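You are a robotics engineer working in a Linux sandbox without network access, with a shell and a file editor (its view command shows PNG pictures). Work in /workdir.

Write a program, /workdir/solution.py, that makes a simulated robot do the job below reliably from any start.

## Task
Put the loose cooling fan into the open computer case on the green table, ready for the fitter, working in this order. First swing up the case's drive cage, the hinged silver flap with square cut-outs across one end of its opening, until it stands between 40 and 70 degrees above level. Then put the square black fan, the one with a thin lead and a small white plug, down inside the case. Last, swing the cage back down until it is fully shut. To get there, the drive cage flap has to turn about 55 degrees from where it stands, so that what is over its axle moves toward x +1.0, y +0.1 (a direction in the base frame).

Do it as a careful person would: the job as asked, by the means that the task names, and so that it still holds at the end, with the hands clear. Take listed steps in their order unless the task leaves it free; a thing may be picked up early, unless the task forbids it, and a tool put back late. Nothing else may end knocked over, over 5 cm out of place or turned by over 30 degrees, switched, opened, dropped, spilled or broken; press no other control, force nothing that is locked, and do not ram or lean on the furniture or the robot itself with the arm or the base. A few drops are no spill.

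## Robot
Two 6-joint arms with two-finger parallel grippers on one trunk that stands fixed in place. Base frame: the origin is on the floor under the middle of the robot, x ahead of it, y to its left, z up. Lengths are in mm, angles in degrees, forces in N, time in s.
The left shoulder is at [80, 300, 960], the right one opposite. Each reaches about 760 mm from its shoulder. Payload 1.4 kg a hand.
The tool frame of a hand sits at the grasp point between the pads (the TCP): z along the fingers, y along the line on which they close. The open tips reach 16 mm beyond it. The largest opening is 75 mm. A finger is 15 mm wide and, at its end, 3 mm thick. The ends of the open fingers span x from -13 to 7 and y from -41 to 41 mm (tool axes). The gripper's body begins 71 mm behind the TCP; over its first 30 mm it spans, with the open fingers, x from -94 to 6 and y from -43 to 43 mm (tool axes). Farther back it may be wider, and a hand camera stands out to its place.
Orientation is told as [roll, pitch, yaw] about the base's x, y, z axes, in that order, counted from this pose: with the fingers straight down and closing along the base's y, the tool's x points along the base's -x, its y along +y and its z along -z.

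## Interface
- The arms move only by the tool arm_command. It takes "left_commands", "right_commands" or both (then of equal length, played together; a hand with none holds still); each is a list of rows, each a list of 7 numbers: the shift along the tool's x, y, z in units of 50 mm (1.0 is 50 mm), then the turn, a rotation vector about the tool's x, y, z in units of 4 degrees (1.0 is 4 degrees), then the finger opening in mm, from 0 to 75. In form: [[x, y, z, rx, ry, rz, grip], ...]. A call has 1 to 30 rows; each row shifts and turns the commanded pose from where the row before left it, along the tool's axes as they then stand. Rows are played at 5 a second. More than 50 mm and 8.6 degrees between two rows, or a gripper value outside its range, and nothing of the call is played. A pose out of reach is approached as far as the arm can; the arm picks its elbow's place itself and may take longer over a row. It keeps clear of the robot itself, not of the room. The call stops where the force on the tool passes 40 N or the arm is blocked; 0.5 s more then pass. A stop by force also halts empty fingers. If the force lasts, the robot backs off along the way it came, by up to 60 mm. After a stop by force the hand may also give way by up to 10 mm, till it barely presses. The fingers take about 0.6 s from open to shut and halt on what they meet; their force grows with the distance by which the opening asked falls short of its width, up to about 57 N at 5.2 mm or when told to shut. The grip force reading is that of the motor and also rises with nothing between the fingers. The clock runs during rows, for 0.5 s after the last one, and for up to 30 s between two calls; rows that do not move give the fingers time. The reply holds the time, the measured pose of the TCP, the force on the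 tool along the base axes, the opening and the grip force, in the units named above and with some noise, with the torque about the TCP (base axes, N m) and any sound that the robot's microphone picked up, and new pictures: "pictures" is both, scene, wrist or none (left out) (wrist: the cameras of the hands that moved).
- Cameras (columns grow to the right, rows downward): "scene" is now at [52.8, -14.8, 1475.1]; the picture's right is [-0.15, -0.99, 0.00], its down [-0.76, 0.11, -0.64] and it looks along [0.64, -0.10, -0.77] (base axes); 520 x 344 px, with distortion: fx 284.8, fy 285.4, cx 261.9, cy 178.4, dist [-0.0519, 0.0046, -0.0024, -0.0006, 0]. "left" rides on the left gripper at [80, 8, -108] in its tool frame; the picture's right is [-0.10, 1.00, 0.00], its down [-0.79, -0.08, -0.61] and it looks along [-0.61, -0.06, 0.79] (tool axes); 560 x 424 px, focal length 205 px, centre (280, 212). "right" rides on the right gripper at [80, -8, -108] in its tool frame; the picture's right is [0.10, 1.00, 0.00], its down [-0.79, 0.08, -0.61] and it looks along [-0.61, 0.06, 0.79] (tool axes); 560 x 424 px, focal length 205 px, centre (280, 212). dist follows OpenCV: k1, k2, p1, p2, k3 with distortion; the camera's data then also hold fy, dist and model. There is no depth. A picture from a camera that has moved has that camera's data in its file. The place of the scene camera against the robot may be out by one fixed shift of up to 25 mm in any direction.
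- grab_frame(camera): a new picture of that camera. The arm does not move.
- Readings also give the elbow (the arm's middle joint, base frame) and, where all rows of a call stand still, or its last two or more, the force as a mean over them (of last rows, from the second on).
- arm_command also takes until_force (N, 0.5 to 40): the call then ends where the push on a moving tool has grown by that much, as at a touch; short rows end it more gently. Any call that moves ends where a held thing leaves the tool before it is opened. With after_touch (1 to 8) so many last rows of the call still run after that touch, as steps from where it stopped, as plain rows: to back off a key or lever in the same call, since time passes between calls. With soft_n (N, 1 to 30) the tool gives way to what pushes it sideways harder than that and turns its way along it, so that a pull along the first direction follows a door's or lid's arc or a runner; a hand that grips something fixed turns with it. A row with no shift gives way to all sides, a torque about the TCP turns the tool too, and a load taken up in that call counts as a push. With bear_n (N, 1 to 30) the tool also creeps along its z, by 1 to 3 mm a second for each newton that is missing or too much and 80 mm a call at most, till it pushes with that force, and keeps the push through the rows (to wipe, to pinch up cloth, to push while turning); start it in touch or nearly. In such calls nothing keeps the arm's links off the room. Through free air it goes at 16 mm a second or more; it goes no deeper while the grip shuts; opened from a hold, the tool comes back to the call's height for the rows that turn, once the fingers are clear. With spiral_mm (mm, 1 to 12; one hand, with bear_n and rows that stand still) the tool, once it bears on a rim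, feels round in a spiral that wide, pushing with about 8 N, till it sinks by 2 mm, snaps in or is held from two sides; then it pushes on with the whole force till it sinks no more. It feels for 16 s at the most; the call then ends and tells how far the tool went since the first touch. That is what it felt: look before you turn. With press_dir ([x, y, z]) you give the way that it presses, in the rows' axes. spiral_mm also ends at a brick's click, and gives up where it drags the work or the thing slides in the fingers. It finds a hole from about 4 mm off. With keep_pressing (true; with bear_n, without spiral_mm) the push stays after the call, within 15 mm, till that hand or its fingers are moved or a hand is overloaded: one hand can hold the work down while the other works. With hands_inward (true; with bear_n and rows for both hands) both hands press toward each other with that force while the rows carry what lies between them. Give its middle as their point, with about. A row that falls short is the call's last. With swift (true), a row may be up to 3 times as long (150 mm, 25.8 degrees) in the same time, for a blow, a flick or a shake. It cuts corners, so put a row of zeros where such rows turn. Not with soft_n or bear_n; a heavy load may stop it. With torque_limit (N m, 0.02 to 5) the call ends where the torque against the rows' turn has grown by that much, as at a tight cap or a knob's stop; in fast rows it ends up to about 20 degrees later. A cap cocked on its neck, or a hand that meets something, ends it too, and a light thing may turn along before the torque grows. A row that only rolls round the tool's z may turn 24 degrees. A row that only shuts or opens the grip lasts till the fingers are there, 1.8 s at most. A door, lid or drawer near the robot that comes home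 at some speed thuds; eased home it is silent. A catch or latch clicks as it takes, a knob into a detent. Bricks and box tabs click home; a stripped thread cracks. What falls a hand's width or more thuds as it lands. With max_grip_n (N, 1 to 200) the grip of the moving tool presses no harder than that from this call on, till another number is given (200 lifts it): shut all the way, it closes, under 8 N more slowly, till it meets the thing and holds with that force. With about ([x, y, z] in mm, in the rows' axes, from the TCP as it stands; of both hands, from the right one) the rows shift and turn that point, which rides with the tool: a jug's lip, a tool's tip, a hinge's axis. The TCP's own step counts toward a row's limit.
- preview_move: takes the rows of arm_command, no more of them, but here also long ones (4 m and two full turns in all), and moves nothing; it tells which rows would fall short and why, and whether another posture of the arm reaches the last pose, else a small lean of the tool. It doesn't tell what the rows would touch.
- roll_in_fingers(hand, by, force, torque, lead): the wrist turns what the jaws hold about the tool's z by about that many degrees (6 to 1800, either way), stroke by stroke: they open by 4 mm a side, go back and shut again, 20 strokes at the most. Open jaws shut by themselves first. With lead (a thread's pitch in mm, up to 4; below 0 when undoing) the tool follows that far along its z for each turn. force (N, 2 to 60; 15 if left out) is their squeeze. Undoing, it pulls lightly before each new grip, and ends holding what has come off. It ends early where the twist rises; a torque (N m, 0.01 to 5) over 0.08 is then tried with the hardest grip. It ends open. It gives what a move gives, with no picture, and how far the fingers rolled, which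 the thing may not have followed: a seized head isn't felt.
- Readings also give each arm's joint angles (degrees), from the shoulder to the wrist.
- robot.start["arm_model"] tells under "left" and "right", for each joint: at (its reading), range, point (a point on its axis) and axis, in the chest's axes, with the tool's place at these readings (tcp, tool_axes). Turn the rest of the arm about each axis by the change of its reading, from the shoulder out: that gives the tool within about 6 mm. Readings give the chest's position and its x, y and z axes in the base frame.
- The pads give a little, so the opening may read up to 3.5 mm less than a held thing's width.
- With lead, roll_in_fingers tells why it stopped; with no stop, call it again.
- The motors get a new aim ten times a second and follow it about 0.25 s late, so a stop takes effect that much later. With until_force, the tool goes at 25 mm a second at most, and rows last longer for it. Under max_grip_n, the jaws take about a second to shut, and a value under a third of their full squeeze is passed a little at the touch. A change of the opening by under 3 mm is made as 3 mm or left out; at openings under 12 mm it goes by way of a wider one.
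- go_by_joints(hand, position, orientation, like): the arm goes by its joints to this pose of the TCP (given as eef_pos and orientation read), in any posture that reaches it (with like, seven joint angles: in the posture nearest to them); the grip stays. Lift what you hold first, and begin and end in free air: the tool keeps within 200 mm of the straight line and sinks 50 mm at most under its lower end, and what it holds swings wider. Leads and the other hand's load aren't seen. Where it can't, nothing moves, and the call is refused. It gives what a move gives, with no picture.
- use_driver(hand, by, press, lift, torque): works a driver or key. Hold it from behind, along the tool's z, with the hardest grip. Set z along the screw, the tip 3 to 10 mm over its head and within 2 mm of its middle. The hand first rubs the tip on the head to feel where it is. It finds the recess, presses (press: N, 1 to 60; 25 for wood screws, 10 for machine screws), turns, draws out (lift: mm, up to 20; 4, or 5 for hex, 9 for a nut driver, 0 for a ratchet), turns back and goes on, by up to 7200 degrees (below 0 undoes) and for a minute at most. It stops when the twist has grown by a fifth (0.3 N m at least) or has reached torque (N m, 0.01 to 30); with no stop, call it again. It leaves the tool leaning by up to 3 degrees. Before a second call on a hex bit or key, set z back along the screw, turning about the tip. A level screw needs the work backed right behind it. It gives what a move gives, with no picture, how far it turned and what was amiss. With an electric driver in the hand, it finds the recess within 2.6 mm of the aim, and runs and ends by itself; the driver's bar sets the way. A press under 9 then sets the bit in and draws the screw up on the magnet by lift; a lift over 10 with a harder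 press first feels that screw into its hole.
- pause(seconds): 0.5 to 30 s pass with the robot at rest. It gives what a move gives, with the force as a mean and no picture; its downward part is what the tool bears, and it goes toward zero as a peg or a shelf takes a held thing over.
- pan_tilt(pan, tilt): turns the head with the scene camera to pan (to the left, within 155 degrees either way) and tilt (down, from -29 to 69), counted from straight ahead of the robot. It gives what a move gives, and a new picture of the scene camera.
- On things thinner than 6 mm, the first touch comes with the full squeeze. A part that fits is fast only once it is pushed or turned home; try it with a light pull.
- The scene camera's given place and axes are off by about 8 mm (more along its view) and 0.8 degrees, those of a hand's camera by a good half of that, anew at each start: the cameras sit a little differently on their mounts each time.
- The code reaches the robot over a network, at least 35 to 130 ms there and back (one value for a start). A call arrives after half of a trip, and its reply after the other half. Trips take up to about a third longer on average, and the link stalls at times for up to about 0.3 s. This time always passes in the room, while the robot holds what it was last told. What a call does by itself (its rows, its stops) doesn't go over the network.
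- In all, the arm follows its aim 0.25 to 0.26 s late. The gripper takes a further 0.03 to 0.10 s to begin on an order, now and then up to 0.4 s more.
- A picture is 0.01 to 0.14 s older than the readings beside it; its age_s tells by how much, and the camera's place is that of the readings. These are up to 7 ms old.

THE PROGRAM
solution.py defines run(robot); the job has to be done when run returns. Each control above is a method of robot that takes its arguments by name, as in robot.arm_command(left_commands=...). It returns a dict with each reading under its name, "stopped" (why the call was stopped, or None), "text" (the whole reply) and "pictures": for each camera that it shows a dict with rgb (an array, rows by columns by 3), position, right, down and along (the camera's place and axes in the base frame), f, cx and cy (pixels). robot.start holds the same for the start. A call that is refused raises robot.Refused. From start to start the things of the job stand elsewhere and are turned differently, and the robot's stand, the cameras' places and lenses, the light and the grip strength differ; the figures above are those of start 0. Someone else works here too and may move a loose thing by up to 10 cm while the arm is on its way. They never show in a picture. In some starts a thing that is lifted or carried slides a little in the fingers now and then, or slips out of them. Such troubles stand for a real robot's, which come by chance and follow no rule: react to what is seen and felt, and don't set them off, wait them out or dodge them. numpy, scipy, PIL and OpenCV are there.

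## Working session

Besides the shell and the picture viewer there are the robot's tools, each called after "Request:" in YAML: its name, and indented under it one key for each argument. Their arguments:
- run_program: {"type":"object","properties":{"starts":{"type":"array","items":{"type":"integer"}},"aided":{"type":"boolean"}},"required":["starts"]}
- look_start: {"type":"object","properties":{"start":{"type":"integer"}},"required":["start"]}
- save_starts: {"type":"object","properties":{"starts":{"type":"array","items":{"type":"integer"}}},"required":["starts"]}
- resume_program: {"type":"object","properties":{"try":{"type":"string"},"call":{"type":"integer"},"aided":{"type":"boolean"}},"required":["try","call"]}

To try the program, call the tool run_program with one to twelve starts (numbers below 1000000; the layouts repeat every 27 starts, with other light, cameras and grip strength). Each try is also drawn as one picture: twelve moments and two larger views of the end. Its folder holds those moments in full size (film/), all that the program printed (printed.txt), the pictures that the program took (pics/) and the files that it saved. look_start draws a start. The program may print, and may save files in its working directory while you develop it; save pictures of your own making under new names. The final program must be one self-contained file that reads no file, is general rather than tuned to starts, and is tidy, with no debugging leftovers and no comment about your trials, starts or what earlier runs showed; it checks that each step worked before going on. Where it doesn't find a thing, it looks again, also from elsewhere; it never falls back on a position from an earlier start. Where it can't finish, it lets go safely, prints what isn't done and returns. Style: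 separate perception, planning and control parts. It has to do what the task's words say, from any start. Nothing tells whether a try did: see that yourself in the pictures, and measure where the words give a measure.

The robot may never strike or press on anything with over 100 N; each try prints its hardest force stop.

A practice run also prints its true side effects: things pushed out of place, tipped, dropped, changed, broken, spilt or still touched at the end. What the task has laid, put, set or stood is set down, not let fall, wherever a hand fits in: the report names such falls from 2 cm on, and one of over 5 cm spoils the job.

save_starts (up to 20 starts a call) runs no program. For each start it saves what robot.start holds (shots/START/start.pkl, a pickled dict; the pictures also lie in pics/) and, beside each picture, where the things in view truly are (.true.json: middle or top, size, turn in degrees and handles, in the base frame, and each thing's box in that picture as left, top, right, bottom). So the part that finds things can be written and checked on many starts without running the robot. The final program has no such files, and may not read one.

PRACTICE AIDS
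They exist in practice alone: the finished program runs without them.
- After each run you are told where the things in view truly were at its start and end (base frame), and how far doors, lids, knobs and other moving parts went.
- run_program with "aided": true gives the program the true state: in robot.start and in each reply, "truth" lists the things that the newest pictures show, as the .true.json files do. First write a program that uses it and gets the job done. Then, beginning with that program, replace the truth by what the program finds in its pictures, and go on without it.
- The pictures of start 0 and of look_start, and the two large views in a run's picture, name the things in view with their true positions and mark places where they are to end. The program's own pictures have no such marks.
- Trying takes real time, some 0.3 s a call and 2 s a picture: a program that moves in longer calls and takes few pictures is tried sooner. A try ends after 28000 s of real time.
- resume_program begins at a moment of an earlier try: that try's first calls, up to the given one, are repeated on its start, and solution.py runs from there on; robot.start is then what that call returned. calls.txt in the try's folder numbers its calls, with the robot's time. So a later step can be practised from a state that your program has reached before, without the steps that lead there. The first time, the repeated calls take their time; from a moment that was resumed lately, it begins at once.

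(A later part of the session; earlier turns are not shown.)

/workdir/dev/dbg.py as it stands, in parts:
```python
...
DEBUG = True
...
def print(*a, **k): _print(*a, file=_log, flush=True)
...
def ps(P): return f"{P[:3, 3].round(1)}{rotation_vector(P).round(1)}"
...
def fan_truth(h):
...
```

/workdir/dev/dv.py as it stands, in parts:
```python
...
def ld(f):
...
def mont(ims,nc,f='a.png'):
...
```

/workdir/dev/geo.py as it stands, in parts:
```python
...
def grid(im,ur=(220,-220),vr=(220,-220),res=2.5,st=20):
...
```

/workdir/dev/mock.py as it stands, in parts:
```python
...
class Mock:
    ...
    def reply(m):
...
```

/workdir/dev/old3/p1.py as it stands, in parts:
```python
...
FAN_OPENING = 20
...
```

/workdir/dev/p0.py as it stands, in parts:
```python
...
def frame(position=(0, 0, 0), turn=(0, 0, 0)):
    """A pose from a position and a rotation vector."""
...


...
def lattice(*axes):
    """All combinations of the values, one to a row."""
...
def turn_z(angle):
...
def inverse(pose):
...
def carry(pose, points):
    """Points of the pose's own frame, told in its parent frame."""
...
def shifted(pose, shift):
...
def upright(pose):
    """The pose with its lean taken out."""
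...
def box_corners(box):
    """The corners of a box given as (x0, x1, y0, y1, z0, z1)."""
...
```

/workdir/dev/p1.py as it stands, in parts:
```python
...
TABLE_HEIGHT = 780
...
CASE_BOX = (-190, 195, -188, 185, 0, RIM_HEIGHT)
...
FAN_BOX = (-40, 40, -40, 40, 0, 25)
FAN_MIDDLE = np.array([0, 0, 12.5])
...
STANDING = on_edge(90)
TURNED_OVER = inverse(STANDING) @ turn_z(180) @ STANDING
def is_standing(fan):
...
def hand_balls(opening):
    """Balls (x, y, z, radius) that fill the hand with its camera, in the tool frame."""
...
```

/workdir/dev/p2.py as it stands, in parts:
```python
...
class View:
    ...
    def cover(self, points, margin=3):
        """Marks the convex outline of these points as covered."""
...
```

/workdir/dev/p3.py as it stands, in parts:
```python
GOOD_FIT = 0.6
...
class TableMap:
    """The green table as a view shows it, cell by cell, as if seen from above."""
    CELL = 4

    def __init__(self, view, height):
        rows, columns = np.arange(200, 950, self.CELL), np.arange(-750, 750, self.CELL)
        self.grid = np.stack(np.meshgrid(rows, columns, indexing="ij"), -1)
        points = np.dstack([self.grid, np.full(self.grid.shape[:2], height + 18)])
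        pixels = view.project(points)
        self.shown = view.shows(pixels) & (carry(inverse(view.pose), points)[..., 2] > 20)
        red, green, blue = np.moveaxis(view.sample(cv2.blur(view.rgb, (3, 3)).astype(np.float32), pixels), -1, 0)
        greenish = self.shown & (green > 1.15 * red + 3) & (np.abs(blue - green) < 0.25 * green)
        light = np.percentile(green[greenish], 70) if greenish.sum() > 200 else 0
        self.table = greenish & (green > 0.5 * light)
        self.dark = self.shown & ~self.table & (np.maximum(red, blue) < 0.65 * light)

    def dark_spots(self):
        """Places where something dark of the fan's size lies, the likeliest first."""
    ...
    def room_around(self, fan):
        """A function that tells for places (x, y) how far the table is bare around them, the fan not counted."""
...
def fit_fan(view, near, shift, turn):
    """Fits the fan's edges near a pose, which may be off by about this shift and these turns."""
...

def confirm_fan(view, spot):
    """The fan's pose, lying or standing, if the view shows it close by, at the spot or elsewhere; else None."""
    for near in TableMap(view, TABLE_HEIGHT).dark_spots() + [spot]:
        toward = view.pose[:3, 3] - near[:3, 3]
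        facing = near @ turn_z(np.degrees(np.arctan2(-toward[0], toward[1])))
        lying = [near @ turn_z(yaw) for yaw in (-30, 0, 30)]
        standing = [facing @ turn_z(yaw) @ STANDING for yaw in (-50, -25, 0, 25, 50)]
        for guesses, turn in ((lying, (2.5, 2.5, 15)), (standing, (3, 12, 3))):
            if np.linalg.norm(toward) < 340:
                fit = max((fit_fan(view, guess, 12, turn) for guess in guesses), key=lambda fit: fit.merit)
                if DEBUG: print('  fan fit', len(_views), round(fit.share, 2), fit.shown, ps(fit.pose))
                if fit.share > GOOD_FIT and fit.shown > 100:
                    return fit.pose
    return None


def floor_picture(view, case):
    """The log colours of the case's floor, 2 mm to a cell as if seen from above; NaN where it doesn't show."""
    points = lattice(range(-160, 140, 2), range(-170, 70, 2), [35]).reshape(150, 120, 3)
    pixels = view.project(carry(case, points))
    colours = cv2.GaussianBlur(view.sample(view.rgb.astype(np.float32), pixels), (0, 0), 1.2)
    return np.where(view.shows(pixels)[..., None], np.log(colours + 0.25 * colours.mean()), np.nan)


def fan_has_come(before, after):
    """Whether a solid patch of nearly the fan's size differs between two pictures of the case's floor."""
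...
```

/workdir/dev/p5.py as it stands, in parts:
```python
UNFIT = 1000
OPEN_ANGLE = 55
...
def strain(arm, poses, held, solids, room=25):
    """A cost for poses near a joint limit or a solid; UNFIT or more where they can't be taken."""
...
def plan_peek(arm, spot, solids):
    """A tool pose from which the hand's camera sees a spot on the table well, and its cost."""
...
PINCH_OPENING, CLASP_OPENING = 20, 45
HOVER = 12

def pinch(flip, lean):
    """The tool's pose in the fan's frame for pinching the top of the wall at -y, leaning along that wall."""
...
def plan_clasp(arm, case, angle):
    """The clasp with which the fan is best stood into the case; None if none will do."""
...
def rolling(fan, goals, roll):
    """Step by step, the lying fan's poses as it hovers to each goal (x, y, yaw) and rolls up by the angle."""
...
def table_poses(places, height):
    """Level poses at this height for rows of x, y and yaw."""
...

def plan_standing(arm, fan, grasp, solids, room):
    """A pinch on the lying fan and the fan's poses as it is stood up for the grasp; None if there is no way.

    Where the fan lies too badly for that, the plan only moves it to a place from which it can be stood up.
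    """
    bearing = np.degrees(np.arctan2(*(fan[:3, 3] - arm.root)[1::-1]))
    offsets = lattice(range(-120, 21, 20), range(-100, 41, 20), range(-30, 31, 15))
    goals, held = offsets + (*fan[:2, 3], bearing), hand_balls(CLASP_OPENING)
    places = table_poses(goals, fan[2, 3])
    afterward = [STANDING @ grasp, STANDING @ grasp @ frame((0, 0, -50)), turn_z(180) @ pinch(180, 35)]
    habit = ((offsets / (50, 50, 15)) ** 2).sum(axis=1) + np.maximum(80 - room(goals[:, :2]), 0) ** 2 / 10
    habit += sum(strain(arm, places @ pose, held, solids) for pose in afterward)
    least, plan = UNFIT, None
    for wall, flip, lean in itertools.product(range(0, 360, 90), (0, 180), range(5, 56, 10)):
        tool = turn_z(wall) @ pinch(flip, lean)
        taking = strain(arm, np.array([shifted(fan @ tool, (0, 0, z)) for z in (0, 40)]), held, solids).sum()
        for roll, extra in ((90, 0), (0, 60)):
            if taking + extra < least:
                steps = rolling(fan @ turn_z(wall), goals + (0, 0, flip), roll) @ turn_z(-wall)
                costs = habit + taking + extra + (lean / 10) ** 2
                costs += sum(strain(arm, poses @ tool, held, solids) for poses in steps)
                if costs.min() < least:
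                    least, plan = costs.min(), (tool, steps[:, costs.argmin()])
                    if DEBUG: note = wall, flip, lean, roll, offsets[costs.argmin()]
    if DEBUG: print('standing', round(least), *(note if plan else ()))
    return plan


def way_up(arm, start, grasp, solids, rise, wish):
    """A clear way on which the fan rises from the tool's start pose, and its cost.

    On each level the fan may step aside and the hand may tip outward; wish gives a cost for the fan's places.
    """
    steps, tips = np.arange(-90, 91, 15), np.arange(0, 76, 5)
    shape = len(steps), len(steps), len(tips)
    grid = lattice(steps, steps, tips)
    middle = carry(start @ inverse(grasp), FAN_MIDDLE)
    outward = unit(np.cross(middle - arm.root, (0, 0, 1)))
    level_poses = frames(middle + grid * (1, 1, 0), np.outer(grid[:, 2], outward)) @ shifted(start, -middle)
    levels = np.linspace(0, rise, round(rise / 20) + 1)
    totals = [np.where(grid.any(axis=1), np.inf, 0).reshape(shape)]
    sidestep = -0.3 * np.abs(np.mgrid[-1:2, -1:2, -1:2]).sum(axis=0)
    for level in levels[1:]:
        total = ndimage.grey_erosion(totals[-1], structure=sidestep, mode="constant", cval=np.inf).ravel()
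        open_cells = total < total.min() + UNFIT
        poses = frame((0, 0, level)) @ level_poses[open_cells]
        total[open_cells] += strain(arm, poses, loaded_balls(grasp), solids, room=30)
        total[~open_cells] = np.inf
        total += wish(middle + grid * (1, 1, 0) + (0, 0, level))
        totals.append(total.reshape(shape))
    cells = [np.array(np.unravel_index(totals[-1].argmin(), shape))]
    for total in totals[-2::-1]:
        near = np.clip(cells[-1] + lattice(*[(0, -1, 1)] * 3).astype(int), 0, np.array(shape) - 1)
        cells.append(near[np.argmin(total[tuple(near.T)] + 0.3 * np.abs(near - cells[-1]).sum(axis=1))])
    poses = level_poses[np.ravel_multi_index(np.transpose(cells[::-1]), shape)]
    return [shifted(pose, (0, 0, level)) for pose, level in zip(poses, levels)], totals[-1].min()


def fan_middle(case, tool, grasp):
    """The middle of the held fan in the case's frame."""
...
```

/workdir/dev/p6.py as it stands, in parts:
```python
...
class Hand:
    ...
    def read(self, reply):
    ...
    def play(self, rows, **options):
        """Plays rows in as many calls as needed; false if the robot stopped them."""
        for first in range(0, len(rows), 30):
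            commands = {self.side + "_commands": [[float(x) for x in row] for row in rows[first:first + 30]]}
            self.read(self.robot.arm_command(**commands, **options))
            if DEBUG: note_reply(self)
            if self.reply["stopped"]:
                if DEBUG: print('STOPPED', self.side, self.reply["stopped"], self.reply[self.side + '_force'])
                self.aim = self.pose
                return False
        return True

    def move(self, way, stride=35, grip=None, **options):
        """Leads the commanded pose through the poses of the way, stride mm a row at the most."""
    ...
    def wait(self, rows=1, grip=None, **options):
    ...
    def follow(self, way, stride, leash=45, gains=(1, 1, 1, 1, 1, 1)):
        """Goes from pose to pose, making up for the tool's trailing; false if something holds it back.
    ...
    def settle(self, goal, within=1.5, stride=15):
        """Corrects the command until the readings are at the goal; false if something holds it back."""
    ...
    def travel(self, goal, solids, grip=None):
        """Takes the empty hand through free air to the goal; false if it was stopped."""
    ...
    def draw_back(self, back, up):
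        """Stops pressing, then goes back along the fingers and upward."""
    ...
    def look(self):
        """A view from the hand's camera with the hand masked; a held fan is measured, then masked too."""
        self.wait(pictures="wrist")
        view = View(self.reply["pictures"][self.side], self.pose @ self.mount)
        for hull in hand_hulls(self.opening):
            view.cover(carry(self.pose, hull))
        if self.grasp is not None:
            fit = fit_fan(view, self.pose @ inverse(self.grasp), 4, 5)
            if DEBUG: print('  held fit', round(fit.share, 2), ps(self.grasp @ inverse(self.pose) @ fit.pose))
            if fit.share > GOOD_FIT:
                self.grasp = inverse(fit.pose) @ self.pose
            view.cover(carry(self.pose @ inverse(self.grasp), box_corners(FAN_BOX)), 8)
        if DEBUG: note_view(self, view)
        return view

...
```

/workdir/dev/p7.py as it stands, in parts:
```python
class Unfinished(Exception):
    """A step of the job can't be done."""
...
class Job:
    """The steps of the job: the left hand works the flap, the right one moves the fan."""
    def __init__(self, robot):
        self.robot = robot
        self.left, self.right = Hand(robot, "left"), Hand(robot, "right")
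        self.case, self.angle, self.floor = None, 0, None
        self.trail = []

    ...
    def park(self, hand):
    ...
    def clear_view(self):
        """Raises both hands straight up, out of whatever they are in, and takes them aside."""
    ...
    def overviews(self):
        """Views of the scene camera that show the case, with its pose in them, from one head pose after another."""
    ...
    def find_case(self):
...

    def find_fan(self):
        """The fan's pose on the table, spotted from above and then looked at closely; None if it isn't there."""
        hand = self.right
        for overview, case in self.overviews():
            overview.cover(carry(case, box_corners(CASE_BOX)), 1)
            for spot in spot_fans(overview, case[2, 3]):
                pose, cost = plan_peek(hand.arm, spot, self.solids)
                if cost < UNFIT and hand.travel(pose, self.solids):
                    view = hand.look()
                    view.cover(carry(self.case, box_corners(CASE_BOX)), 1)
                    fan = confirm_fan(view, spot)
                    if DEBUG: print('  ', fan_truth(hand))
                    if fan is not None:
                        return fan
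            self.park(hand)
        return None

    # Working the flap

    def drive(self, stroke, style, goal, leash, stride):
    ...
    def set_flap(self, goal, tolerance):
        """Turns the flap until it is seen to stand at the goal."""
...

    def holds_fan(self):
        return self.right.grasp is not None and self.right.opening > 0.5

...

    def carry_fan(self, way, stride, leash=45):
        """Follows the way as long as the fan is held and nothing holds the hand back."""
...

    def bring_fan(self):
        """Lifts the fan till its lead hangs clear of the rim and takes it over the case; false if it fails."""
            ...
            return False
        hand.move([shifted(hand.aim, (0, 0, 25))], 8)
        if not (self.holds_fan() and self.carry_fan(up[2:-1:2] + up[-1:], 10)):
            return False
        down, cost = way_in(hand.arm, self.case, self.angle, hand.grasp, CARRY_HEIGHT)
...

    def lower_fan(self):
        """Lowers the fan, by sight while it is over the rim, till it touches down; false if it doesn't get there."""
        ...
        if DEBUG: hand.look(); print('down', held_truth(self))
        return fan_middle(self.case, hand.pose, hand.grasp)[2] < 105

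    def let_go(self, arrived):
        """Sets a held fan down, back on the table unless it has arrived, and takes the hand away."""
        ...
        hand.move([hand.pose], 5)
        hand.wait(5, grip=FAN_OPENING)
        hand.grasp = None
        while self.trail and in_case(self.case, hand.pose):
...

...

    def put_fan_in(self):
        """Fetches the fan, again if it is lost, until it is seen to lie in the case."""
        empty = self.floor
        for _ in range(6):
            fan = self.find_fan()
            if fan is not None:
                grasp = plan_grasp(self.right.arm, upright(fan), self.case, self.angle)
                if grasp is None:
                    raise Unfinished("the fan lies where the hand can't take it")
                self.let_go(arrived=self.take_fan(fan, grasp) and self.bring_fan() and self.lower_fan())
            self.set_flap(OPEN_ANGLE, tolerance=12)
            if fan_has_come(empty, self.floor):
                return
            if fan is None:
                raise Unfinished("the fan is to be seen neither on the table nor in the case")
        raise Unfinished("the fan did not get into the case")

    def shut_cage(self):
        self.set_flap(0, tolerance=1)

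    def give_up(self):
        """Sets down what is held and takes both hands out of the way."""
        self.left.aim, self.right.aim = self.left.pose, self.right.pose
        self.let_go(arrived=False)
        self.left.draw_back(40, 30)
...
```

```bash
cd /workdir/dev; python3 - <<'E'
p=open('p5.py').read()
p=p.replace("costs += sum(strain(arm, poses @ tool, held, solids) for poses in steps)","costs += sum(strain(arm, poses @ tool, held, solids, room=35) for poses in steps)")
p=p.replace('''def way_up(arm''','''def plan_side_look(arm, fan, grasp, solids):
    """The tool's pose beside the grasp from which the camera sees a face of the standing fan, and that face."""
    faces = np.array([fan, fan @ TURNED_OVER])
    poses = np.array([shifted(fan @ grasp @ frame((0, 0, -45)), 85 * face[:3, 2]) for face in faces])
    best = np.argmin(strain(arm, poses, hand_balls(75), solids) + (0, 200))
    return poses[best], faces[best]


def way_up(arm''')
open('p5.py','w').write(p)

p=open('p6.py').read()
a=p.index('        if self.grasp is not None:\n            fit'); b=p.index("            view.cover(carry(self.pose @ inverse(self.grasp)")
p=p[:a]+'        if self.grasp is not None:\n'+p[b:]
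p=p.replace('''"""A view from the hand's camera with the hand masked; a held fan is measured, then masked too."""''','''"""A view from the hand's camera with the hand and a held fan masked."""''')
open('p6.py','w').write(p)

p=open('p7.py').read()
p=p.replace("self.case, self.angle, self.floor = None, 0, None","self.case, self.angle, self.floor, self.table = None, 0, None, None")
a=p.index('    def find_fan(self)'); b=p.index('    # Working the flap')
p=p[:a]+'''    def find_fan(self):
        """The fan's pose on the table, spotted from above and then looked at closely; None if it isn't there."""
        hand = self.right
        for overview, case in self.overviews():
            overview.cover(carry(case, box_corners(CASE_BOX)), 1)
            self.table = TableMap(overview, case[2, 3])
            for spot, aside in itertools.product(self.table.dark_spots(), (0, -90)):
                pose, cost = plan_peek(hand.arm, shifted(spot, (0, aside, 0)), self.solids)
                if cost < UNFIT and hand.travel(pose, self.solids):
                    view = hand.look()
                    view.cover(carry(self.case, box_corners(CASE_BOX)), 1)
                    fan = confirm_fan(view, spot)
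                    if DEBUG: print('  ', fan_truth(hand))
                    if fan is not None:
                        return fan
            self.park(hand)
        return None

'''+p[b:]
a=p.index('    def holds_fan(self)'); b=p.index('    def carry_fan(')
p=p[:a]+'''    def sight_fan(self, fan, shift, turn):
        """The fan's pose by a look near where it is expected; None if it isn't there."""
        fit = fit_fan(self.right.look(), fan, shift, turn)
        if DEBUG: print('  fan fit', len(_views), round(fit.share, 2), fit.shown, ps(fit.pose), ps(inverse(fan) @ fit.pose), fan_truth(self.right))
        return fit.pose if fit.share > 0.55 and fit.shown > 60 else None

    def pinch_fan(self, fan, tool):
        """Closes in on the lying fan by sight and pinches its wall; false if it has gone or isn't held."""
        hand = self.right
        hand.travel(shifted(fan @ tool, (0, 0, 50)), self.solids, grip=40)
        for height, shift in ((40, 8), (20, 4)):
            hand.settle(shifted(fan @ tool, (0, 0, height)))
            fan = self.sight_fan(fan, shift, 2.5)
            if fan is None:
                return False
        hand.wait(3, grip=PINCH_OPENING)
        hand.follow([shifted(fan @ tool, (0, 0, height)) for height in (15, 11, 8, 5)], 10)
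        hand.follow([shifted(fan @ tool, (0, 0, -12))], 3)
        hand.wait(5, grip=0)
        if DEBUG: print('pinched', hand.opening, (hand.pose - fan @ tool)[:3, 3].round(1), (hand.aim - hand.pose)[:3, 3].round(1))
        return hand.opening > 0.5

    def stand_fan_up(self, fan, grasp):
        """Rolls the lying fan up on edge just over the table and lets it go; its pose if it stands, else None."""
        hand, level = self.right, upright(fan)
        plan = plan_standing(hand.arm, level, grasp, self.solids, self.table.room_around(fan))
        if plan is None:
            raise Unfinished("the fan lies where the hand can't take it")
        tool, steps = plan
        held = self.pinch_fan(fan, tool)
        if held:
            tool = inverse(level) @ hand.pose
            hand.move([shifted(hand.aim, (0, 0, 25))], 8)
            for step in [*steps[1:], *(shifted(steps[-1], (0, 0, -depth)) for depth in (6, HOVER, HOVER + 6))]:
                held = hand.opening > 0.5 and hand.follow([step @ tool], 10)
                if DEBUG: print('   roll', hand.reply['clock'], ps(inverse(step @ tool) @ hand.pose), hand.opening, fan_truth(hand))
                if not held:
                    break
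        hand.wait(4, grip=PINCH_OPENING)
        fan = hand.pose @ inverse(tool)
        hand.follow([shifted(hand.pose, distance * fan[:3, 2] + (0, 0, rise)) for distance, rise in ((12, 0), (30, 0), (50, 60))], 12)
        return fan if held and is_standing(fan) else None

    def holds_fan(self):
        return self.right.grasp is not None and self.right.opening > 15

    def take_fan(self, fan, grasp):
        """Looks at the standing fan from the side and clasps it; false if it has gone or isn't held."""
        hand = self.right
        if fan[:2, 0] @ (fan[:3, 3] - hand.arm.root)[:2] < 0:
            grasp = TURNED_OVER @ grasp
        pose, face = plan_side_look(hand.arm, fan, grasp, self.solids)
        hand.travel(pose, self.solids + [(fan, FAN_BOX)], grip=75)
        seen = self.sight_fan(face, 12, 5)
        if seen is None:
            return False
        goal = seen @ inverse(face) @ fan @ grasp
        way = [goal @ frame((0, 0, -back)) for back in (55, 50, 25, 0)]
        if strain(hand.arm, np.array(way), hand_balls(75), self.solids).max() >= UNFIT:
            raise Unfinished("the fan stands where the hand can't take it")
        if not (hand.follow(way, 15) and hand.settle(goal, within=3)):
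            return False
        hand.wait(3, grip=CLASP_OPENING)
        hand.wait(5, grip=0)
        if DEBUG: print('clasped', hand.opening, ps(inverse(goal) @ hand.pose)); hand.look()
        self.trail = [hand.pose]
        return hand.opening > 15

'''+p[b:]
p=p.replace("""        hand.move([shifted(hand.aim, (0, 0, 25))], 8)
        if not (self.holds_fan() and self.carry_fan(up[2:-1:2] + up[-1:], 10)):
""","""        if not self.carry_fan(up[1:-1:2] + up[-1:], 10):
""")
p=p.replace("return fan_middle(self.case, hand.pose, hand.grasp)[2] < 105","return fan_middle(self.case, hand.pose, hand.grasp)[2] < 100")
p=p.replace("hand.wait(5, grip=FAN_OPENING)\n        hand.grasp = None","hand.wait(5, grip=CLASP_OPENING)\n        hand.grasp = None")
a=p.index('    def put_fan_in(self)'); b=p.index('    def shut_cage')
p=p[:a]+'''    def put_fan_in(self):
        """Fetches the fan, again if it is lost, until it is seen in the case."""
        hand, empty = self.right, self.floor
        grasp = plan_clasp(hand.arm, self.case, self.angle)
        if grasp is None:
            raise Unfinished("the hand can't reach into the case")
        for _ in range(12):
            found = fan = self.find_fan()
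            if found is not None:
                if not is_standing(fan):
                    fan = self.stand_fan_up(fan, grasp)
                if fan is None or not self.take_fan(fan, grasp):
                    self.let_go(arrived=False)
                    continue
                hand.grasp = grasp
                self.let_go(arrived=self.bring_fan() and self.lower_fan())
            self.set_flap(OPEN_ANGLE, tolerance=12)
            if fan_has_come(empty, self.floor):
                return
            if found is None:
                raise Unfinished("the fan is to be seen neither on the table nor in the case")
        raise Unfinished("the fan did not get into the case")

'''+p[b:]
open('p7.py','w').write(p)
E
cat > x7.py <<'E'


def run(robot):
    job = Job(robot); job.clear_view(); job.find_case(); h = job.right
    grasp = plan_clasp(h.arm, job.case, 55)
    for _ in range(4):
        fan = job.find_fan()
        if fan is None: return
        if not is_standing(fan): fan = job.stand_fan_up(fan, grasp)
        if DEBUG: h.look(); print('stood', fan is not None, fan_truth(h))
        if fan is not None and job.take_fan(fan, grasp): break
        job.let_go(False)
    else: return
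    p = h.pose
    for k in range(3):
        h.move([shifted(p, (0, 0, z)) for z in (100, 60, 100, 60)], 45); h.wait(10); h.look(); print('X', h.opening, ps(h.pose), fan_truth(h))
    h.follow([shifted(p, (0, 0, z)) for z in (30, 10, 0, -5)], 10); h.wait(5, grip=45); h.draw_back(50, 20); h.look(); print('X', fan_truth(h))
E
./mk.sh p0.py p1.py p2.py p3.py p4.py p5.py p6.py dbg.py p7.py x7.py; cat mock.py | head -50
```

```text
# offline smoke test: perfect arm, static pictures
import sys,pickle,json,copy,os,numpy as np,time
from scipy.spatial.transform import Rotation as Ro
def load(s):
    g={}; os.makedirs('/tmp/mock',exist_ok=True); os.chdir('/tmp/mock'); exec(compile(open('/workdir/solution.py').read(),'/workdir/solution.py','exec'),g); return g
class Mock:
    class Refused(Exception): pass
    def __init__(m,s,g):
        m.g=g; m.start=pickle.load(open(f'/workdir/shots/{s}/start.pkl','rb')); T={}
        for c in ['scene','right','left']:
            for t in json.load(open(f'/workdir/shots/{s}/pics/000_{c}.true.json'))['things']: T.setdefault(t['name'],t)
        m.start['truth']=list(T.values()); m.T=T; m.P={}; m.w={'left':75,'right':75}; m.n=0; m.clock=0; m.K={}; m.worst=99; m.pics=0
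        for side in m.w:
            r,p,y=m.start[side+'_orientation']; m.P[side]=g['frame'](m.start[side+'_eef_pos'])@g['turn_z'](y)@g['turn_y'](p)@g['turn_x'](r)@g['FINGERS_DOWN']; m.K[side]=g['Kinematics'](m.start,side)
    def reply(m):
        r=dict(m.start); r['stopped']=None; r['clock']=m.clock; m.n+=1
        for side,P in m.P.items():
            r[side+'_eef_pos']=P[:3,3].tolist(); r[side+'_orientation']=Ro.from_matrix((P@m.g['inverse'](m.g['FINGERS_DOWN']))[:3,:3]).as_euler('xyz',degrees=True).tolist(); r[side+'_gripper_width']=max(m.w[side],1.4 if side=='right' else 0)
        return r
    def arm_command(m,left_commands=None,right_commands=None,**k):
        m.pics+=k.get('pictures','none')!='none'
        for side,rows in (('left',left_commands),('right',right_commands)):
            for row in rows or []:
                row=np.array(row); assert len(rows)<=30 and np.linalg.norm(row[:3])<=1 and np.linalg.norm(row[3:6])*4<=8.6 and 0<=row[6]<=75,row
                m.P[side]=m.P[side]@m.g['frame'](row[:3]*50,row[3:6]*4); m.w[side]=row[6]; m.clock+=0.2
                K=m.K[side]; m.worst=min(m.worst,K.slack(K.joints(m.P[side][None]))[0])
        m.clock+=0.5; return m.reply()
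    def grab_frame(m,camera): m.pics+=1; return m.reply()
    def pan_tilt(m,pan,tilt): m.pics+=1; return m.reply()
    def pause(m,seconds): m.clock+=seconds; return m.reply()
if __name__=='__main__':
  for s in sys.argv[1:]:
    g=load(s); m=Mock(s,g); t=time.time()
    if os.path.exists('/workdir/dev/mockpatch.py'): exec(open('/workdir/dev/mockpatch.py').read(),dict(g=g,m=m,np=np))
    g['run'](m); print(s,'calls',m.n,'pics',m.pics,'clock %.0f'%m.clock,'worst slack %.1f'%m.worst,'cpu %.0f'%(time.time()-t))
```

Request:
run_program:
  starts: [55,59]
  aided: true

```text
start 55: the program ran to its end; ended at 184 s after 90 calls; force stops 0; side effects: none; picture: runs/029_start55/film.png
truly, at the start (base frame, mm): drive cage flap middle [747.0, 86.0, 932.0], turned to -0.0 degrees (shut 0.0, open 95.0); case fan middle [535.0, -217.0, 792.0], turned -17.0 degrees; computer case middle [656.0, 99.0, 860.0], turned -86.0 degrees; fan lead middle [528.0, -287.0, 781.0]; fan rotor middle [535.0, -217.0, 794.0], turned to -0.0 degrees (shut 0.0, open 360.0); power supply fan rotor middle [481.0, 209.0, 883.0], turned to 0.0 degrees (shut 0.0, open 360.0); fan plug middle [570.0, -303.0, 783.0], turned 180.0 degrees; kitchen scale tare button middle [544.0, 365.0, 799.0], slid to -0.0 (shut 0.0, open 2.0); card slot cover middle [491.0, -23.0, 841.0], turned -86.0 degrees; kitchen scale middle [630.0, 420.0, 789.0], turned -90.0 degrees; processor fan rotor middle [587.0, 73.0, 844.0], turned to -0.0 degrees (shut 0.0, open 360.0); dust brush middle [777.0, -410.0, 786.0], turned -180.0 degrees; pass stamp middle [780.0, -230.0, 815.0], turned -100.0 degrees; low-profile memory module middle [659.0, 79.0, 805.0], turned -86.0 degrees; top grey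 drawer cabinet drawer middle [628.0, -430.0, 537.0], slid to 0.0 (shut 0.0, open 315.0)
truly, at the end (base frame, mm): drive cage flap middle [747.0, 86.0, 932.0], turned to -0.0 degrees (shut 0.0, open 95.0); case fan middle [563.0, -252.0, 821.0], turned -95.0 degrees; computer case middle [656.0, 99.0, 860.0], turned -86.0 degrees; power supply fan rotor middle [481.0, 209.0, 883.0], turned to 0.0 degrees (shut 0.0, open 360.0); kitchen scale tare button middle [544.0, 365.0, 799.0], slid to -0.0 (shut 0.0, open 2.0); kitchen scale middle [630.0, 420.0, 789.0], turned -90.0 degrees
truly, parts that move: drive cage flap turns from 0 (shut) to 95 (open) degrees: -0 at the start, -0 to -0 on the way, -0 at the end; fan rotor turns from 0 (shut) to 360 (open) degrees: -0 at the start, -21.2 to 81.7 on the way, 61.6 at the end; power supply fan rotor turns from 0 (shut) to 360 (open) degrees: 0 at the start, 0 to 0 on the way, 0 at the end; kitchen scale tare button slides from 0 (shut) to 2 (open) mm: -0 at the start, -0 to -0 on the way, -0 at the end; processor fan rotor turns from 0 (shut) to 360 (open) degrees: -0 at the start, -0 to -0 on the way, -0 at the end; top grey drawer cabinet drawer slides from 0 (shut) to 315 (open) mm: 0 at the start, 0 to 0 on the way, 0 at the end; top blue drawer cabinet drawer slides from 0 (shut) to 315 (open) mm: 0 at the start, 0 to 0 on the way, 0 at the end; second blue drawer cabinet drawer slides from 0 (shut) to 315 (open) mm: 0 at the start, 0 to 0 on the way, 0 at the end

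start 59: the program crashed; ended at 77 s after 45 calls; force stops 0; side effects: none; picture: runs/029_start59/film.png
truly, at the start (base frame, mm): drive cage flap middle [775.0, 61.0, 932.0], turned to -0.0 degrees (shut 0.0, open 95.0); case fan middle [664.0, -275.0, 792.0], turned -43.0 degrees; computer case middle [685.0, 82.0, 860.0], turned -90.0 degrees; power supply fan rotor middle [519.0, 204.0, 883.0], turned to 0.0 degrees (shut 0.0, open 360.0); kitchen scale tare button middle [544.0, 365.0, 799.0], slid to -0.0 (shut 0.0, open 2.0); fan plug middle [570.0, -303.0, 782.0], turned -180.0 degrees; fan lead middle [577.0, -252.0, 790.0]; kitchen scale middle [630.0, 420.0, 789.0], turned -90.0 degrees; fan rotor middle [664.0, -275.0, 794.0], turned to -0.0 degrees (shut 0.0, open 360.0); card slot cover middle [512.0, -28.0, 841.0], turned -90.0 degrees; processor fan rotor middle [614.0, 61.0, 844.0], turned to -0.0 degrees (shut 0.0, open 360.0); low-profile memory module middle [687.0, 62.0, 805.0], turned -90.0 degrees; pass stamp middle [780.0, -230.0, 815.0], turned -100.0 degrees; dust brush middle [777.0, -410.0, 786.0], turned -180.0 degrees; top grey drawer cabinet drawer middle [628.0, -430.0, 537.0], slid to 0.0 (shut 0.0, open 315.0)
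truly, at the end (base frame, mm): drive cage flap middle [775.0, 61.0, 932.0], turned to -0.0 degrees (shut 0.0, open 95.0); case fan middle [627.0, -286.0, 820.0], turned -86.0 degrees; computer case middle [685.0, 82.0, 860.0], turned -90.0 degrees; fan rotor middle [627.0, -288.0, 820.0], turned to 8.8 degrees (shut 0.0, open 360.0); fan lead middle [559.0, -253.0, 821.0]; dust brush middle [777.0, -410.0, 786.0], turned -180.0 degrees; pass stamp middle [780.0, -230.0, 815.0], turned -100.0 degrees; graphics card middle [792.0, -542.0, 787.0], turned -180.0 degrees; card slot cover middle [512.0, -28.0, 841.0], turned -90.0 degrees; kitchen scale tare button middle [544.0, 365.0, 799.0], slid to -0.0 (shut 0.0, open 2.0); parts bin middle [990.0, -380.0, 842.0], turned -90.0 degrees; power supply fan rotor middle [519.0, 204.0, 883.0], turned to 0.0 degrees (shut 0.0, open 360.0); spare slot cover middle [986.0, -209.0, 791.0], turned 177.0 degrees; parts bin middle [990.0, -210.0, 842.0], turned -90.0 degrees; spare slot cover middle [990.0, -186.0, 791.0], turned -176.0 degrees; processor fan rotor middle [614.0, 61.0, 844.0], turned to -0.0 degrees (shut 0.0, open 360.0)
truly, parts that move: drive cage flap turns from 0 (shut) to 95 (open) degrees: -0 at the start, -0 to -0 on the way, -0 at the end; power supply fan rotor turns from 0 (shut) to 360 (open) degrees: 0 at the start, 0 to 0 on the way, 0 at the end; kitchen scale tare button slides from 0 (shut) to 2 (open) mm: -0 at the start, -0 to -0 on the way, -0 at the end; fan rotor turns from 0 (shut) to 360 (open) degrees: -0 at the start, -21.3 to 31 on the way, 8.8 at the end; processor fan rotor turns from 0 (shut) to 360 (open) degrees: -0 at the start, -0 to -0 on the way, -0 at the end; top grey drawer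 cabinet drawer slides from 0 (shut) to 315 (open) mm: 0 at the start, 0 to 0 on the way, 0 at the end; top blue drawer cabinet drawer slides from 0 (shut) to 315 (open) mm: 0 at the start, 0 to 0 on the way, 0 at the end
Traceback (most recent call last):
  File "solution.py", line 1455, in run
    if fan is not None and job.take_fan(fan, grasp): break
                           ~~~~~~~~~~~~^^^^^^^^^^^^
  File "solution.py", line 1326, in take_fan
    raise Unfinished("the fan stands where the hand can't take it")
<run_path>.Unfinished: the fan stands where the hand can't take it
```

```bash
cd /workdir/runs; for d in 029_start55 029_start59; do grep -v "TEXT\|calib\|scene\|spot" $d/log.txt | sed 's/  */ /g; s/plug.*//' | cut -c1-170; echo; done
```

```text
clasp (0, 26) 17
 fan fit 3 0.74 192 [ 542.4 -211.5 782.4][ 1.1 -1.5 -19.7]
 true [535.0, -217.0, 792.0] y-17.0 t0 
standing 16 270 180 35 90 [ 20. -40. -15.]
 fan fit 4 0.81 192 [ 535.2 -216.9 784. ][ 0.9 -0.7 -19.3] [-5. -7.4 1.9][-0.3 0.7 0.4] true [535.0, -217.0, 792.0] y-17.0 t0
 fan fit 5 0.81 184 [ 534.8 -217. 783.5][ 0.8 -0.7 -19.1] [-0.3 -0.3 -0.5][-0.1 0. 0.1] true [535.0, -217.0, 792.0] y-17.0 t0 
pinched 1.4 [ 6.7 6. -0.1] [ -7.9 -4.9 -16.9]
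 roll 58.3 [ 0.2 1. -6.1][ 0.4 1.4 -0.6] 1.4 true [542.0, -228.0, 823.0] y-32.0 t16 
 roll 60.4 [ 0.8 -1.2 -0.1][ 0.5 -0.1 -0.1] 1.4 true [547.0, -232.0, 826.0] y-48.0 t34 
 roll 62.2 [-1.1 -2. 1.1][0.2 0.1 0.2] 1.4 true [552.0, -238.0, 830.0] y-63.0 t52 
 roll 64.1 [ 1.6 -7.7 2.6][ 0. -0.8 1.1] 1.1 true [557.0, -243.0, 823.0] y-81.0 t69 
 roll 65.9 [-3.2 13.4 -2.4][-1.2 0.6 -1.2] 1.1 true [566.0, -253.0, 841.0] y-68.0 t86 
 roll 66.9 [ 0.3 0.4 -2.1][-0.2 -0.4 0.3] 1.1 true [563.0, -253.0, 822.0] y-93.0 t86 
 roll 67.6 [-0.2 5.6 -0.7][-0.2 -0.2 -0.3] 1.1 true [564.0, -253.0, 821.0] y-102.0 t85 
 roll 68.6 [-0.6 10.5 0.5][-1.1 1. -1.9] 1.4 true [564.0, -253.0, 821.0] y-99.0 t85 
stood True true [563.0, -252.0, 821.0] y-95.0 t83 
 fan fit 7 0.0 0 [ 565.7 -239.7 818. ][ 72.6 66.1 -72. ] [0. 0. 0.][ 0. 0. -0.] true [563.0, -252.0, 821.0] y-95.0 t83
out true [563.0, -252.0, 821.0] y-95.0 t83
 true [563.0, -252.0, 821.0] y-95.0 t83
 true [563.0, -252.0, 821.0] y-95.0 t83
 true [563.0, -252.0, 821.0] y-95.0 t83
 true [563.0, -252.0, 821.0] y-95.0 t83
 true [563.0, -252.0, 821.0] y-95.0 t83
 true [563.0, -252.0, 821.0] y-95.0 t83
 true [563.0, -252.0, 821.0] y-95.0 t83
 true [563.0, -252.0, 821.0] y-95.0 t83
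 true [563.0, -252.0, 821.0] y-95.0 t83
 true [563.0, -252.0, 821.0] y-95.0 t83
 true [563.0, -252.0, 821.0] y-95.0 t83
 true [563.0, -252.0, 821.0] y-95.0 t83
 true [563.0, -252.0, 821.0] y-95.0 t83
 true [563.0, -252.0, 821.0] y-95.0 t83
 true [563.0, -252.0, 821.0] y-95.0 t83
 true [563.0, -252.0, 821.0] y-95.0 t83 
 true [563.0, -252.0, 821.0] y-95.0 t83 

clasp (0, 26) 16
 fan fit 3 0.64 192 [ 669.5 -274.5 778.9][ -1.7 -0.3 -45.6]
 true [664.0, -275.0, 792.0] y-43.0 t0 
standing 21 270 180 45 90 [-40. 0. 0.]
 fan fit 4 0.63 192 [ 666.7 -274.4 780.7][ -0.8 0.1 -45.1] [-2. -1.9 1.8][0.6 0.7 0.6] true [664.0, -275.0, 792.0] y-43.0 t0
 fan fit 5 0.66 192 [ 667.4 -273.9 780.5][ -0.9 -0.1 -44.7] [ 0.1 0.9 -0.1][ 0. -0.2 0.4] true [664.0, -275.0, 792.0] y-43.0 t0 
pinched 1.2 [6.7 3.8 0.6] [ -8.2 -4.1 -20. ]
 roll 58.3 [ 2.7 1.8 -8. ][0.6 2.1 0.3] 1.2 true [651.0, -282.0, 820.0] y-53.0 t17 
 roll 60.2 [ 0.8 -0.4 1.5][0.6 0. 0. ] 1.2 true [651.0, -277.0, 824.0] y-61.0 t34 
 roll 62.0 [ 3.7 -8.9 5.1][ 0.1 -0.2 0.4] 1.2 true [645.0, -279.0, 820.0] y-68.0 t51 
 roll 63.5 [-0.3 -5.9 -0.2][ 0.5 -0.4 1. ] 1.2 true [635.0, -282.0, 825.0] y-77.0 t68 
 roll 65.2 [-2.8 16.8 -2.6][-1.3 0.7 -1.8] 1.2 true [627.0, -283.0, 844.0] y-50.0 t85 
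 roll 66.5 [ 0.1 -0.1 -1.7][ 0. -0.4 0.5] 1.2 true [625.0, -283.0, 821.0] y-75.0 t86 
 roll 67.3 [-1.7 4.6 -1. ][-0.6 -0.4 -0.2] 1.2 true [626.0, -284.0, 821.0] y-88.0 t86 
 roll 68.3 [-2.3 10.5 -0.1][-0.9 0.4 -1.3] 1.2 true [627.0, -284.0, 821.0] y-87.0 t86 
stood True true [627.0, -286.0, 820.0] y-86.0 t90
 fan fit 7 0.64 192 [ 631.4 -269.6 820.6][ 65.7 73.8 -66.9] [ 8.1 -3.3 3.5][-2.1 1.7 -4.8] true [627.0, -286.0, 820.0] y-86.0 t90
```

```bash
cd /workdir/dev; grep spot ../runs/029_start55/log.txt | head -8; python3 - <<'E'
from dv import *
ims=[]
for r,i in (('029_start55',6),('029_start55',7),('029_start55',9),('029_start55',10),('029_start59',6),('029_start59',7)):
    v,case,fl,d=ld(f'{r}/v{i:02d}')
    im=v.rgb[:,:,::-1].copy(); im[v.free==0]=(im[v.free==0]*0.6+(60,0,0)).astype(np.uint8); im=cv2.resize(im,(560,424)); ims.append((255*(im/255.)**0.7).astype(np.uint8))
mont(ims,3)
E
```

```text
   spot [ 556 -242] 1.0
   spot [ 796 -582] 0.89
   spot [ 892 -750] 0.6
   spot [ 552 -210] 0.95
   spot [ 768 -546] 0.87
   spot [ 884 -534] 0.5
   spot [ 796 -578] 0.76
   spot [ 600 -286] 0.53
```

View /workdir/dev/a.png

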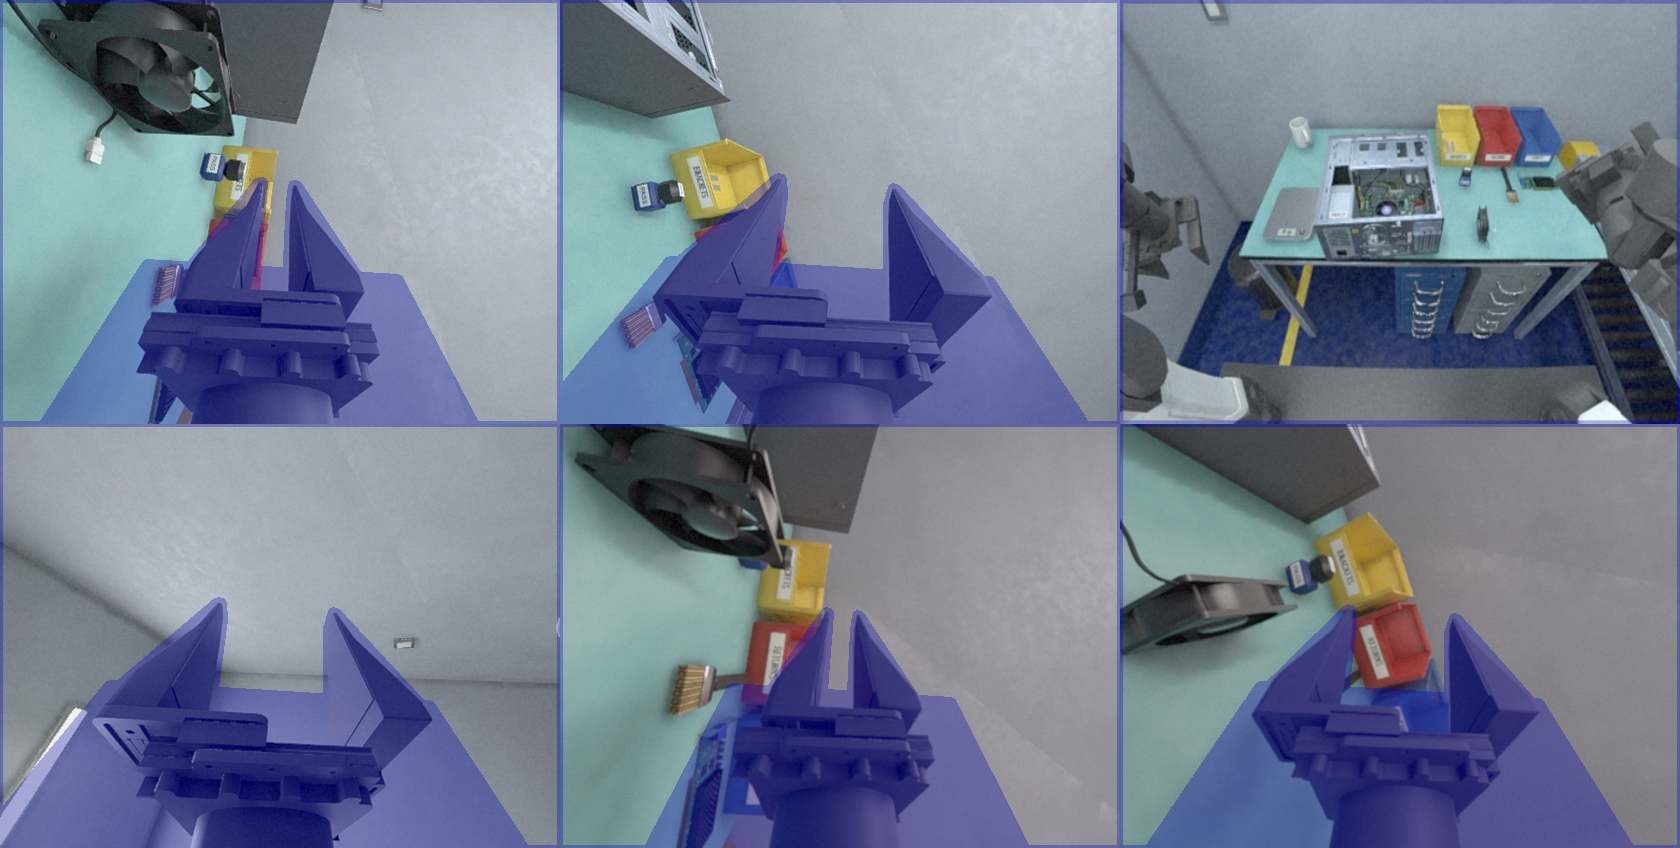

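```bash
cd /workdir/runs; grep -n "TEXT" 029_start55/log.txt | cut -c1-200 | head -12; sed -n 40,52p 029_start55/calls.txt | cut -c1-200; awk '$1==1 && $2>68 && $2<100' 029_start55/joints.txt | awk '{printf "%s s%s aim %d %d %d %d %d %d | %d %d %d %d %d %d\n",$2,$3,$5,$6,$7,$8,$9,$10,$11,$12,$13,$14,$15,$16}'
```

```text
28:  TEXT 77.3 right hand out of reach, approached as far as the arm can: row 10 (row 10: joint 6 at its end (1 is at the shoulder); short by 10.0 mm and 4.0 degrees)
29:  TEXT 77.3 right hand out of reach, approached as far as the arm can: row 10 (row 10: joint 6 at its end (1 is at the shoulder); short by 10.0 mm and 4.0 degrees)
42:  TEXT 125.6 right hand out of reach, approached as far as the arm can: row 12 (row 12: the arm is stretched; short by 9.0 mm and 1.0 degrees)
43:  TEXT 125.6 right hand out of reach, approached as far as the arm can: row 12 (row 12: the arm is stretched; short by 9.0 mm and 1.0 degrees)
45:  TEXT 127.2 right hand out of reach, approached as far as the arm can: row 1 (row 1: the arm is stretched; short by 21.0 mm and 4.0 degrees)
46:  TEXT 127.2 right hand out of reach, approached as far as the arm can: row 1 (row 1: the arm is stretched; short by 21.0 mm and 4.0 degrees)
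40 71.9 s arm_command
41 73.7 s arm_command
42 74.5 s arm_command
43 77.3 s arm_command
44 78.0 s arm_command
45 84.7 s arm_command
46 90.4 s arm_command
47 92.2 s arm_command
48 97.4 s arm_command
49 98.2 s arm_command
50 103.2 s arm_command
51 104.2 s pan_tilt
52 111.8 s arm_command
68.6 s0 aim -17 62 92 -61 64 86 | -17 59 92 -63 65 87
70.2 s0 aim -17 62 92 -61 64 86 | -17 60 92 -62 64 86
71.0 s0 aim -18 62 91 -61 65 86 | -18 61 92 -61 65 85
71.9 s0 aim -21 62 89 -60 68 86 | -21 61 90 -60 68 85
73.7 s0 aim -23 51 91 -52 71 86 | -23 52 91 -52 70 85
74.5 s0 aim -23 51 91 -52 71 86 | -23 52 91 -52 70 85
77.3 s0 aim -4 43 138 -67 0 179 | -16 22 107 -56 46 117
78.0 s0 aim -4 43 138 -67 0 179 | -16 22 107 -56 46 117
84.7 s0 aim -16 22 107 -56 46 117 | -9 2 114 -36 66 71
90.4 s0 aim -16 22 107 -56 46 117 | 10 -14 98 36 58 2
92.2 s0 aim -16 22 107 -56 46 117 | 11 -14 97 36 58 2
97.4 s0 aim 3 -13 86 56 65 -7 | 63 -50 134 68 -8 -52
98.2 s0 aim 3 -13 86 56 65 -7 | 63 -50 134 68 -8 -52
```

```bash
cd /workdir/runs; grep -h "out of reach" */log.txt | cut -c1-220 | sed 's/TEXT [0-9.]*//; s/[0-9.]\+/N/g' | sort | uniq -c | sort -rn | head; grep -l "out of reach" */log.txt
```

```text
    138    right hand out of reach, approached as far as the arm can: row N (row N: joint N at its end (N is at the shoulder); short by N mm and N degrees)
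    134    right hand out of reach, approached as far as the arm can: row N (row N: the arm can't take that pose from this posture; short by N mm and N degrees)
      4    right hand out of reach, approached as far as the arm can: row N (row N: the arm is stretched; short by N mm and N degrees)
      2    right hand out of reach, approached as far as the arm can: row N (row N: the arm would meet the robot's body; short by N mm and N degrees)
020_start55/log.txt
022_start55/log.txt
022_start56/log.txt
022_start59/log.txt
029_start55/log.txt
029_start59/log.txt
```

```bash
cd /workdir/dev; python3 - <<'E'
p=open('p6.py').read()
p=p.replace('''            if self.reply["stopped"]:
''','''            if self.reply["stopped"] or "out of reach" in self.reply["text"]:
''')
p=p.replace('"""Plays rows in as many calls as needed; false if the robot stopped them."""','"""Plays rows in as many calls as needed; false if the robot stopped them or fell short."""')
open('p6.py','w').write(p)

p=open('p5.py').read()
p=p.replace("HOVER = 12","HOVER = 20")
a=p.index('def plan_standing('); b=p.index('def plan_side_look(')
p=p[:a]+'''def plan_standing(arm, fan, grasp, solids, room):
    """The wall to pinch, the pinch, and the fan's poses as it is stood up for the grasp; None if there is no way.

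    Where the fan lies too badly for that, the plan only moves it to a place from which it can be stood up.
    """
    bearing = np.degrees(np.arctan2(*(fan[:3, 3] - arm.root)[1::-1]))
    offsets = lattice(range(-120, 21, 20), range(-100, 41, 20), range(-30, 31, 15))
    goals, held = offsets + (*fan[:2, 3], bearing), hand_balls(CLASP_OPENING)
    afterward = [STANDING @ grasp, STANDING @ grasp @ frame((0, 0, -50)), turn_z(180) @ pinch(180, 35)]
    habit = ((offsets / (50, 50, 15)) ** 2).sum(axis=1) + np.maximum(80 - room(goals[:, :2]), 0) ** 2 / 10
    habit += sum(strain(arm, table_poses(goals, fan[2, 3]) @ pose, held, solids) for pose in afterward)
    least, plan = UNFIT, None
    for wall, flip, lean in itertools.product(range(0, 360, 90), (0, 180), range(5, 56, 10)):
        turned, tool = fan @ turn_z(wall), pinch(flip, lean)
        taking = strain(arm, np.array([shifted(turned @ tool, (0, 0, z)) for z in (0, 40)]), held, solids).sum()
        for roll, extra in ((90, 0), (0, 60)):
            if taking + extra < least:
                steps = rolling(turned, goals + (0, 0, flip), roll)
                costs = habit + taking + extra + (lean / 10) ** 2
                costs += sum(strain(arm, poses @ tool, held, solids, room=35) for poses in steps)
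                if costs.min() < least:
                    least, plan = costs.min(), (wall, tool, steps[:, costs.argmin()])
                    if DEBUG: note = wall, flip, lean, roll, offsets[costs.argmin()]
    if DEBUG: print('standing', round(least), *(note if plan else ()))
    return plan


'''+p[b:]
open('p5.py','w').write(p)

p=open('p3.py').read()
a=p.index('def confirm_fan'); b=p.index('def floor_picture')
p=p[:a]+'''def confirm_fan(view, spot):
    """The fan's pose, lying or standing, if the view shows it close by, at the spot or elsewhere; else None."""
    postures = [(np.eye(4), (-30, 0, 30), (2.5, 2.5, 15)), (STANDING, (-60, -35, 0, 35, 60), (4, 15, 3))]
    for posture, yaws, turn in postures:
        for near in TableMap(view, TABLE_HEIGHT + carry(posture, FAN_MIDDLE)[2]).dark_spots() + [spot]:
            x, y, z = view.pose[:3, 3] - near[:3, 3]
            if np.linalg.norm((x, y, z)) < 340:
                guesses = [near @ turn_z(np.degrees(np.arctan2(-x, y)) + yaw) @ posture for yaw in yaws]
                fit = max((fit_fan(view, guess, 12, turn) for guess in guesses), key=lambda fit: fit.merit)
                if DEBUG: print('  fan fit', len(_views), round(fit.share, 2), fit.shown, ps(fit.pose))
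                if fit.share > GOOD_FIT and fit.shown > 100:
                    return fit.pose
    return None


'''+p[b:]
p=p.replace("np.full(self.grid.shape[:2], height + 18)","np.full(self.grid.shape[:2], height + 5)")
p=p.replace('"""The green table as a view shows it, cell by cell, as if seen from above."""','"""The green table and what is on it at about this height, cell by cell, as if seen from above."""')
open('p3.py','w').write(p)

p=open('p7.py').read()
p=p.replace("self.table = TableMap(overview, case[2, 3])","self.table = TableMap(overview, case[2, 3] + FAN_MIDDLE[2])")
a=p.index('    def stand_fan_up('); b=p.index('    def holds_fan(')
p=p[:a]+'''    def stand_fan_up(self, fan, grasp):
        """Rolls the lying fan up on edge just over the table and lets it go; its pose if it stands, else None."""
        hand = self.right
        plan = plan_standing(hand.arm, upright(fan), grasp, self.solids, self.table.room_around(fan))
        if plan is None:
            raise Unfinished("the fan lies where the hand can't take it")
        wall, tool, steps = plan
        held = self.pinch_fan(fan @ turn_z(wall), tool)
        if held:
            tool = inverse(upright(fan) @ turn_z(wall)) @ hand.pose
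            held = hand.move([shifted(step @ tool, (0, 0, 5)) for step in steps], 14)
            if DEBUG: print('   roll', hand.reply['clock'], (hand.pose - steps[-1] @ tool)[:3, 3].round(1), hand.opening, fan_truth(hand))
        for depth in np.linspace(8, HOVER + 8, 4):
            held = held and hand.opening > 0.5 and hand.follow([shifted(steps[-1] @ tool, (0, 0, -depth))], 6)
            if DEBUG: print('   roll', hand.reply['clock'], (hand.pose - steps[-1] @ tool)[:3, 3].round(1), hand.opening, fan_truth(hand))
        hand.wait(4, grip=PINCH_OPENING)
        fan = hand.pose @ inverse(tool)
        hand.follow([shifted(hand.pose, fan[:3, 2] * out + (0, 0, up)) for out, up in ((12, 0), (30, 0), (50, 60))], 12)
        return fan if held and is_standing(fan) else None

'''+p[b:]
open('p7.py','w').write(p)
p=open('x7.py').read()
p=p.replace("        if DEBUG: h.look(); print('stood'","        if DEBUG: print('stood'")
p=p.replace("h.look(); print('X', fan_truth(h))\n","h.look(); print('X', fan_truth(h))\n    job.park(h); fan = job.find_fan()\n    if fan is not None: print('X again', job.take_fan(fan, grasp))\n")
open('x7.py','w').write(p)
E
./mk.sh p0.py p1.py p2.py p3.py p4.py p5.py p6.py dbg.py p7.py x7.py
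```

```text
(no output)
```

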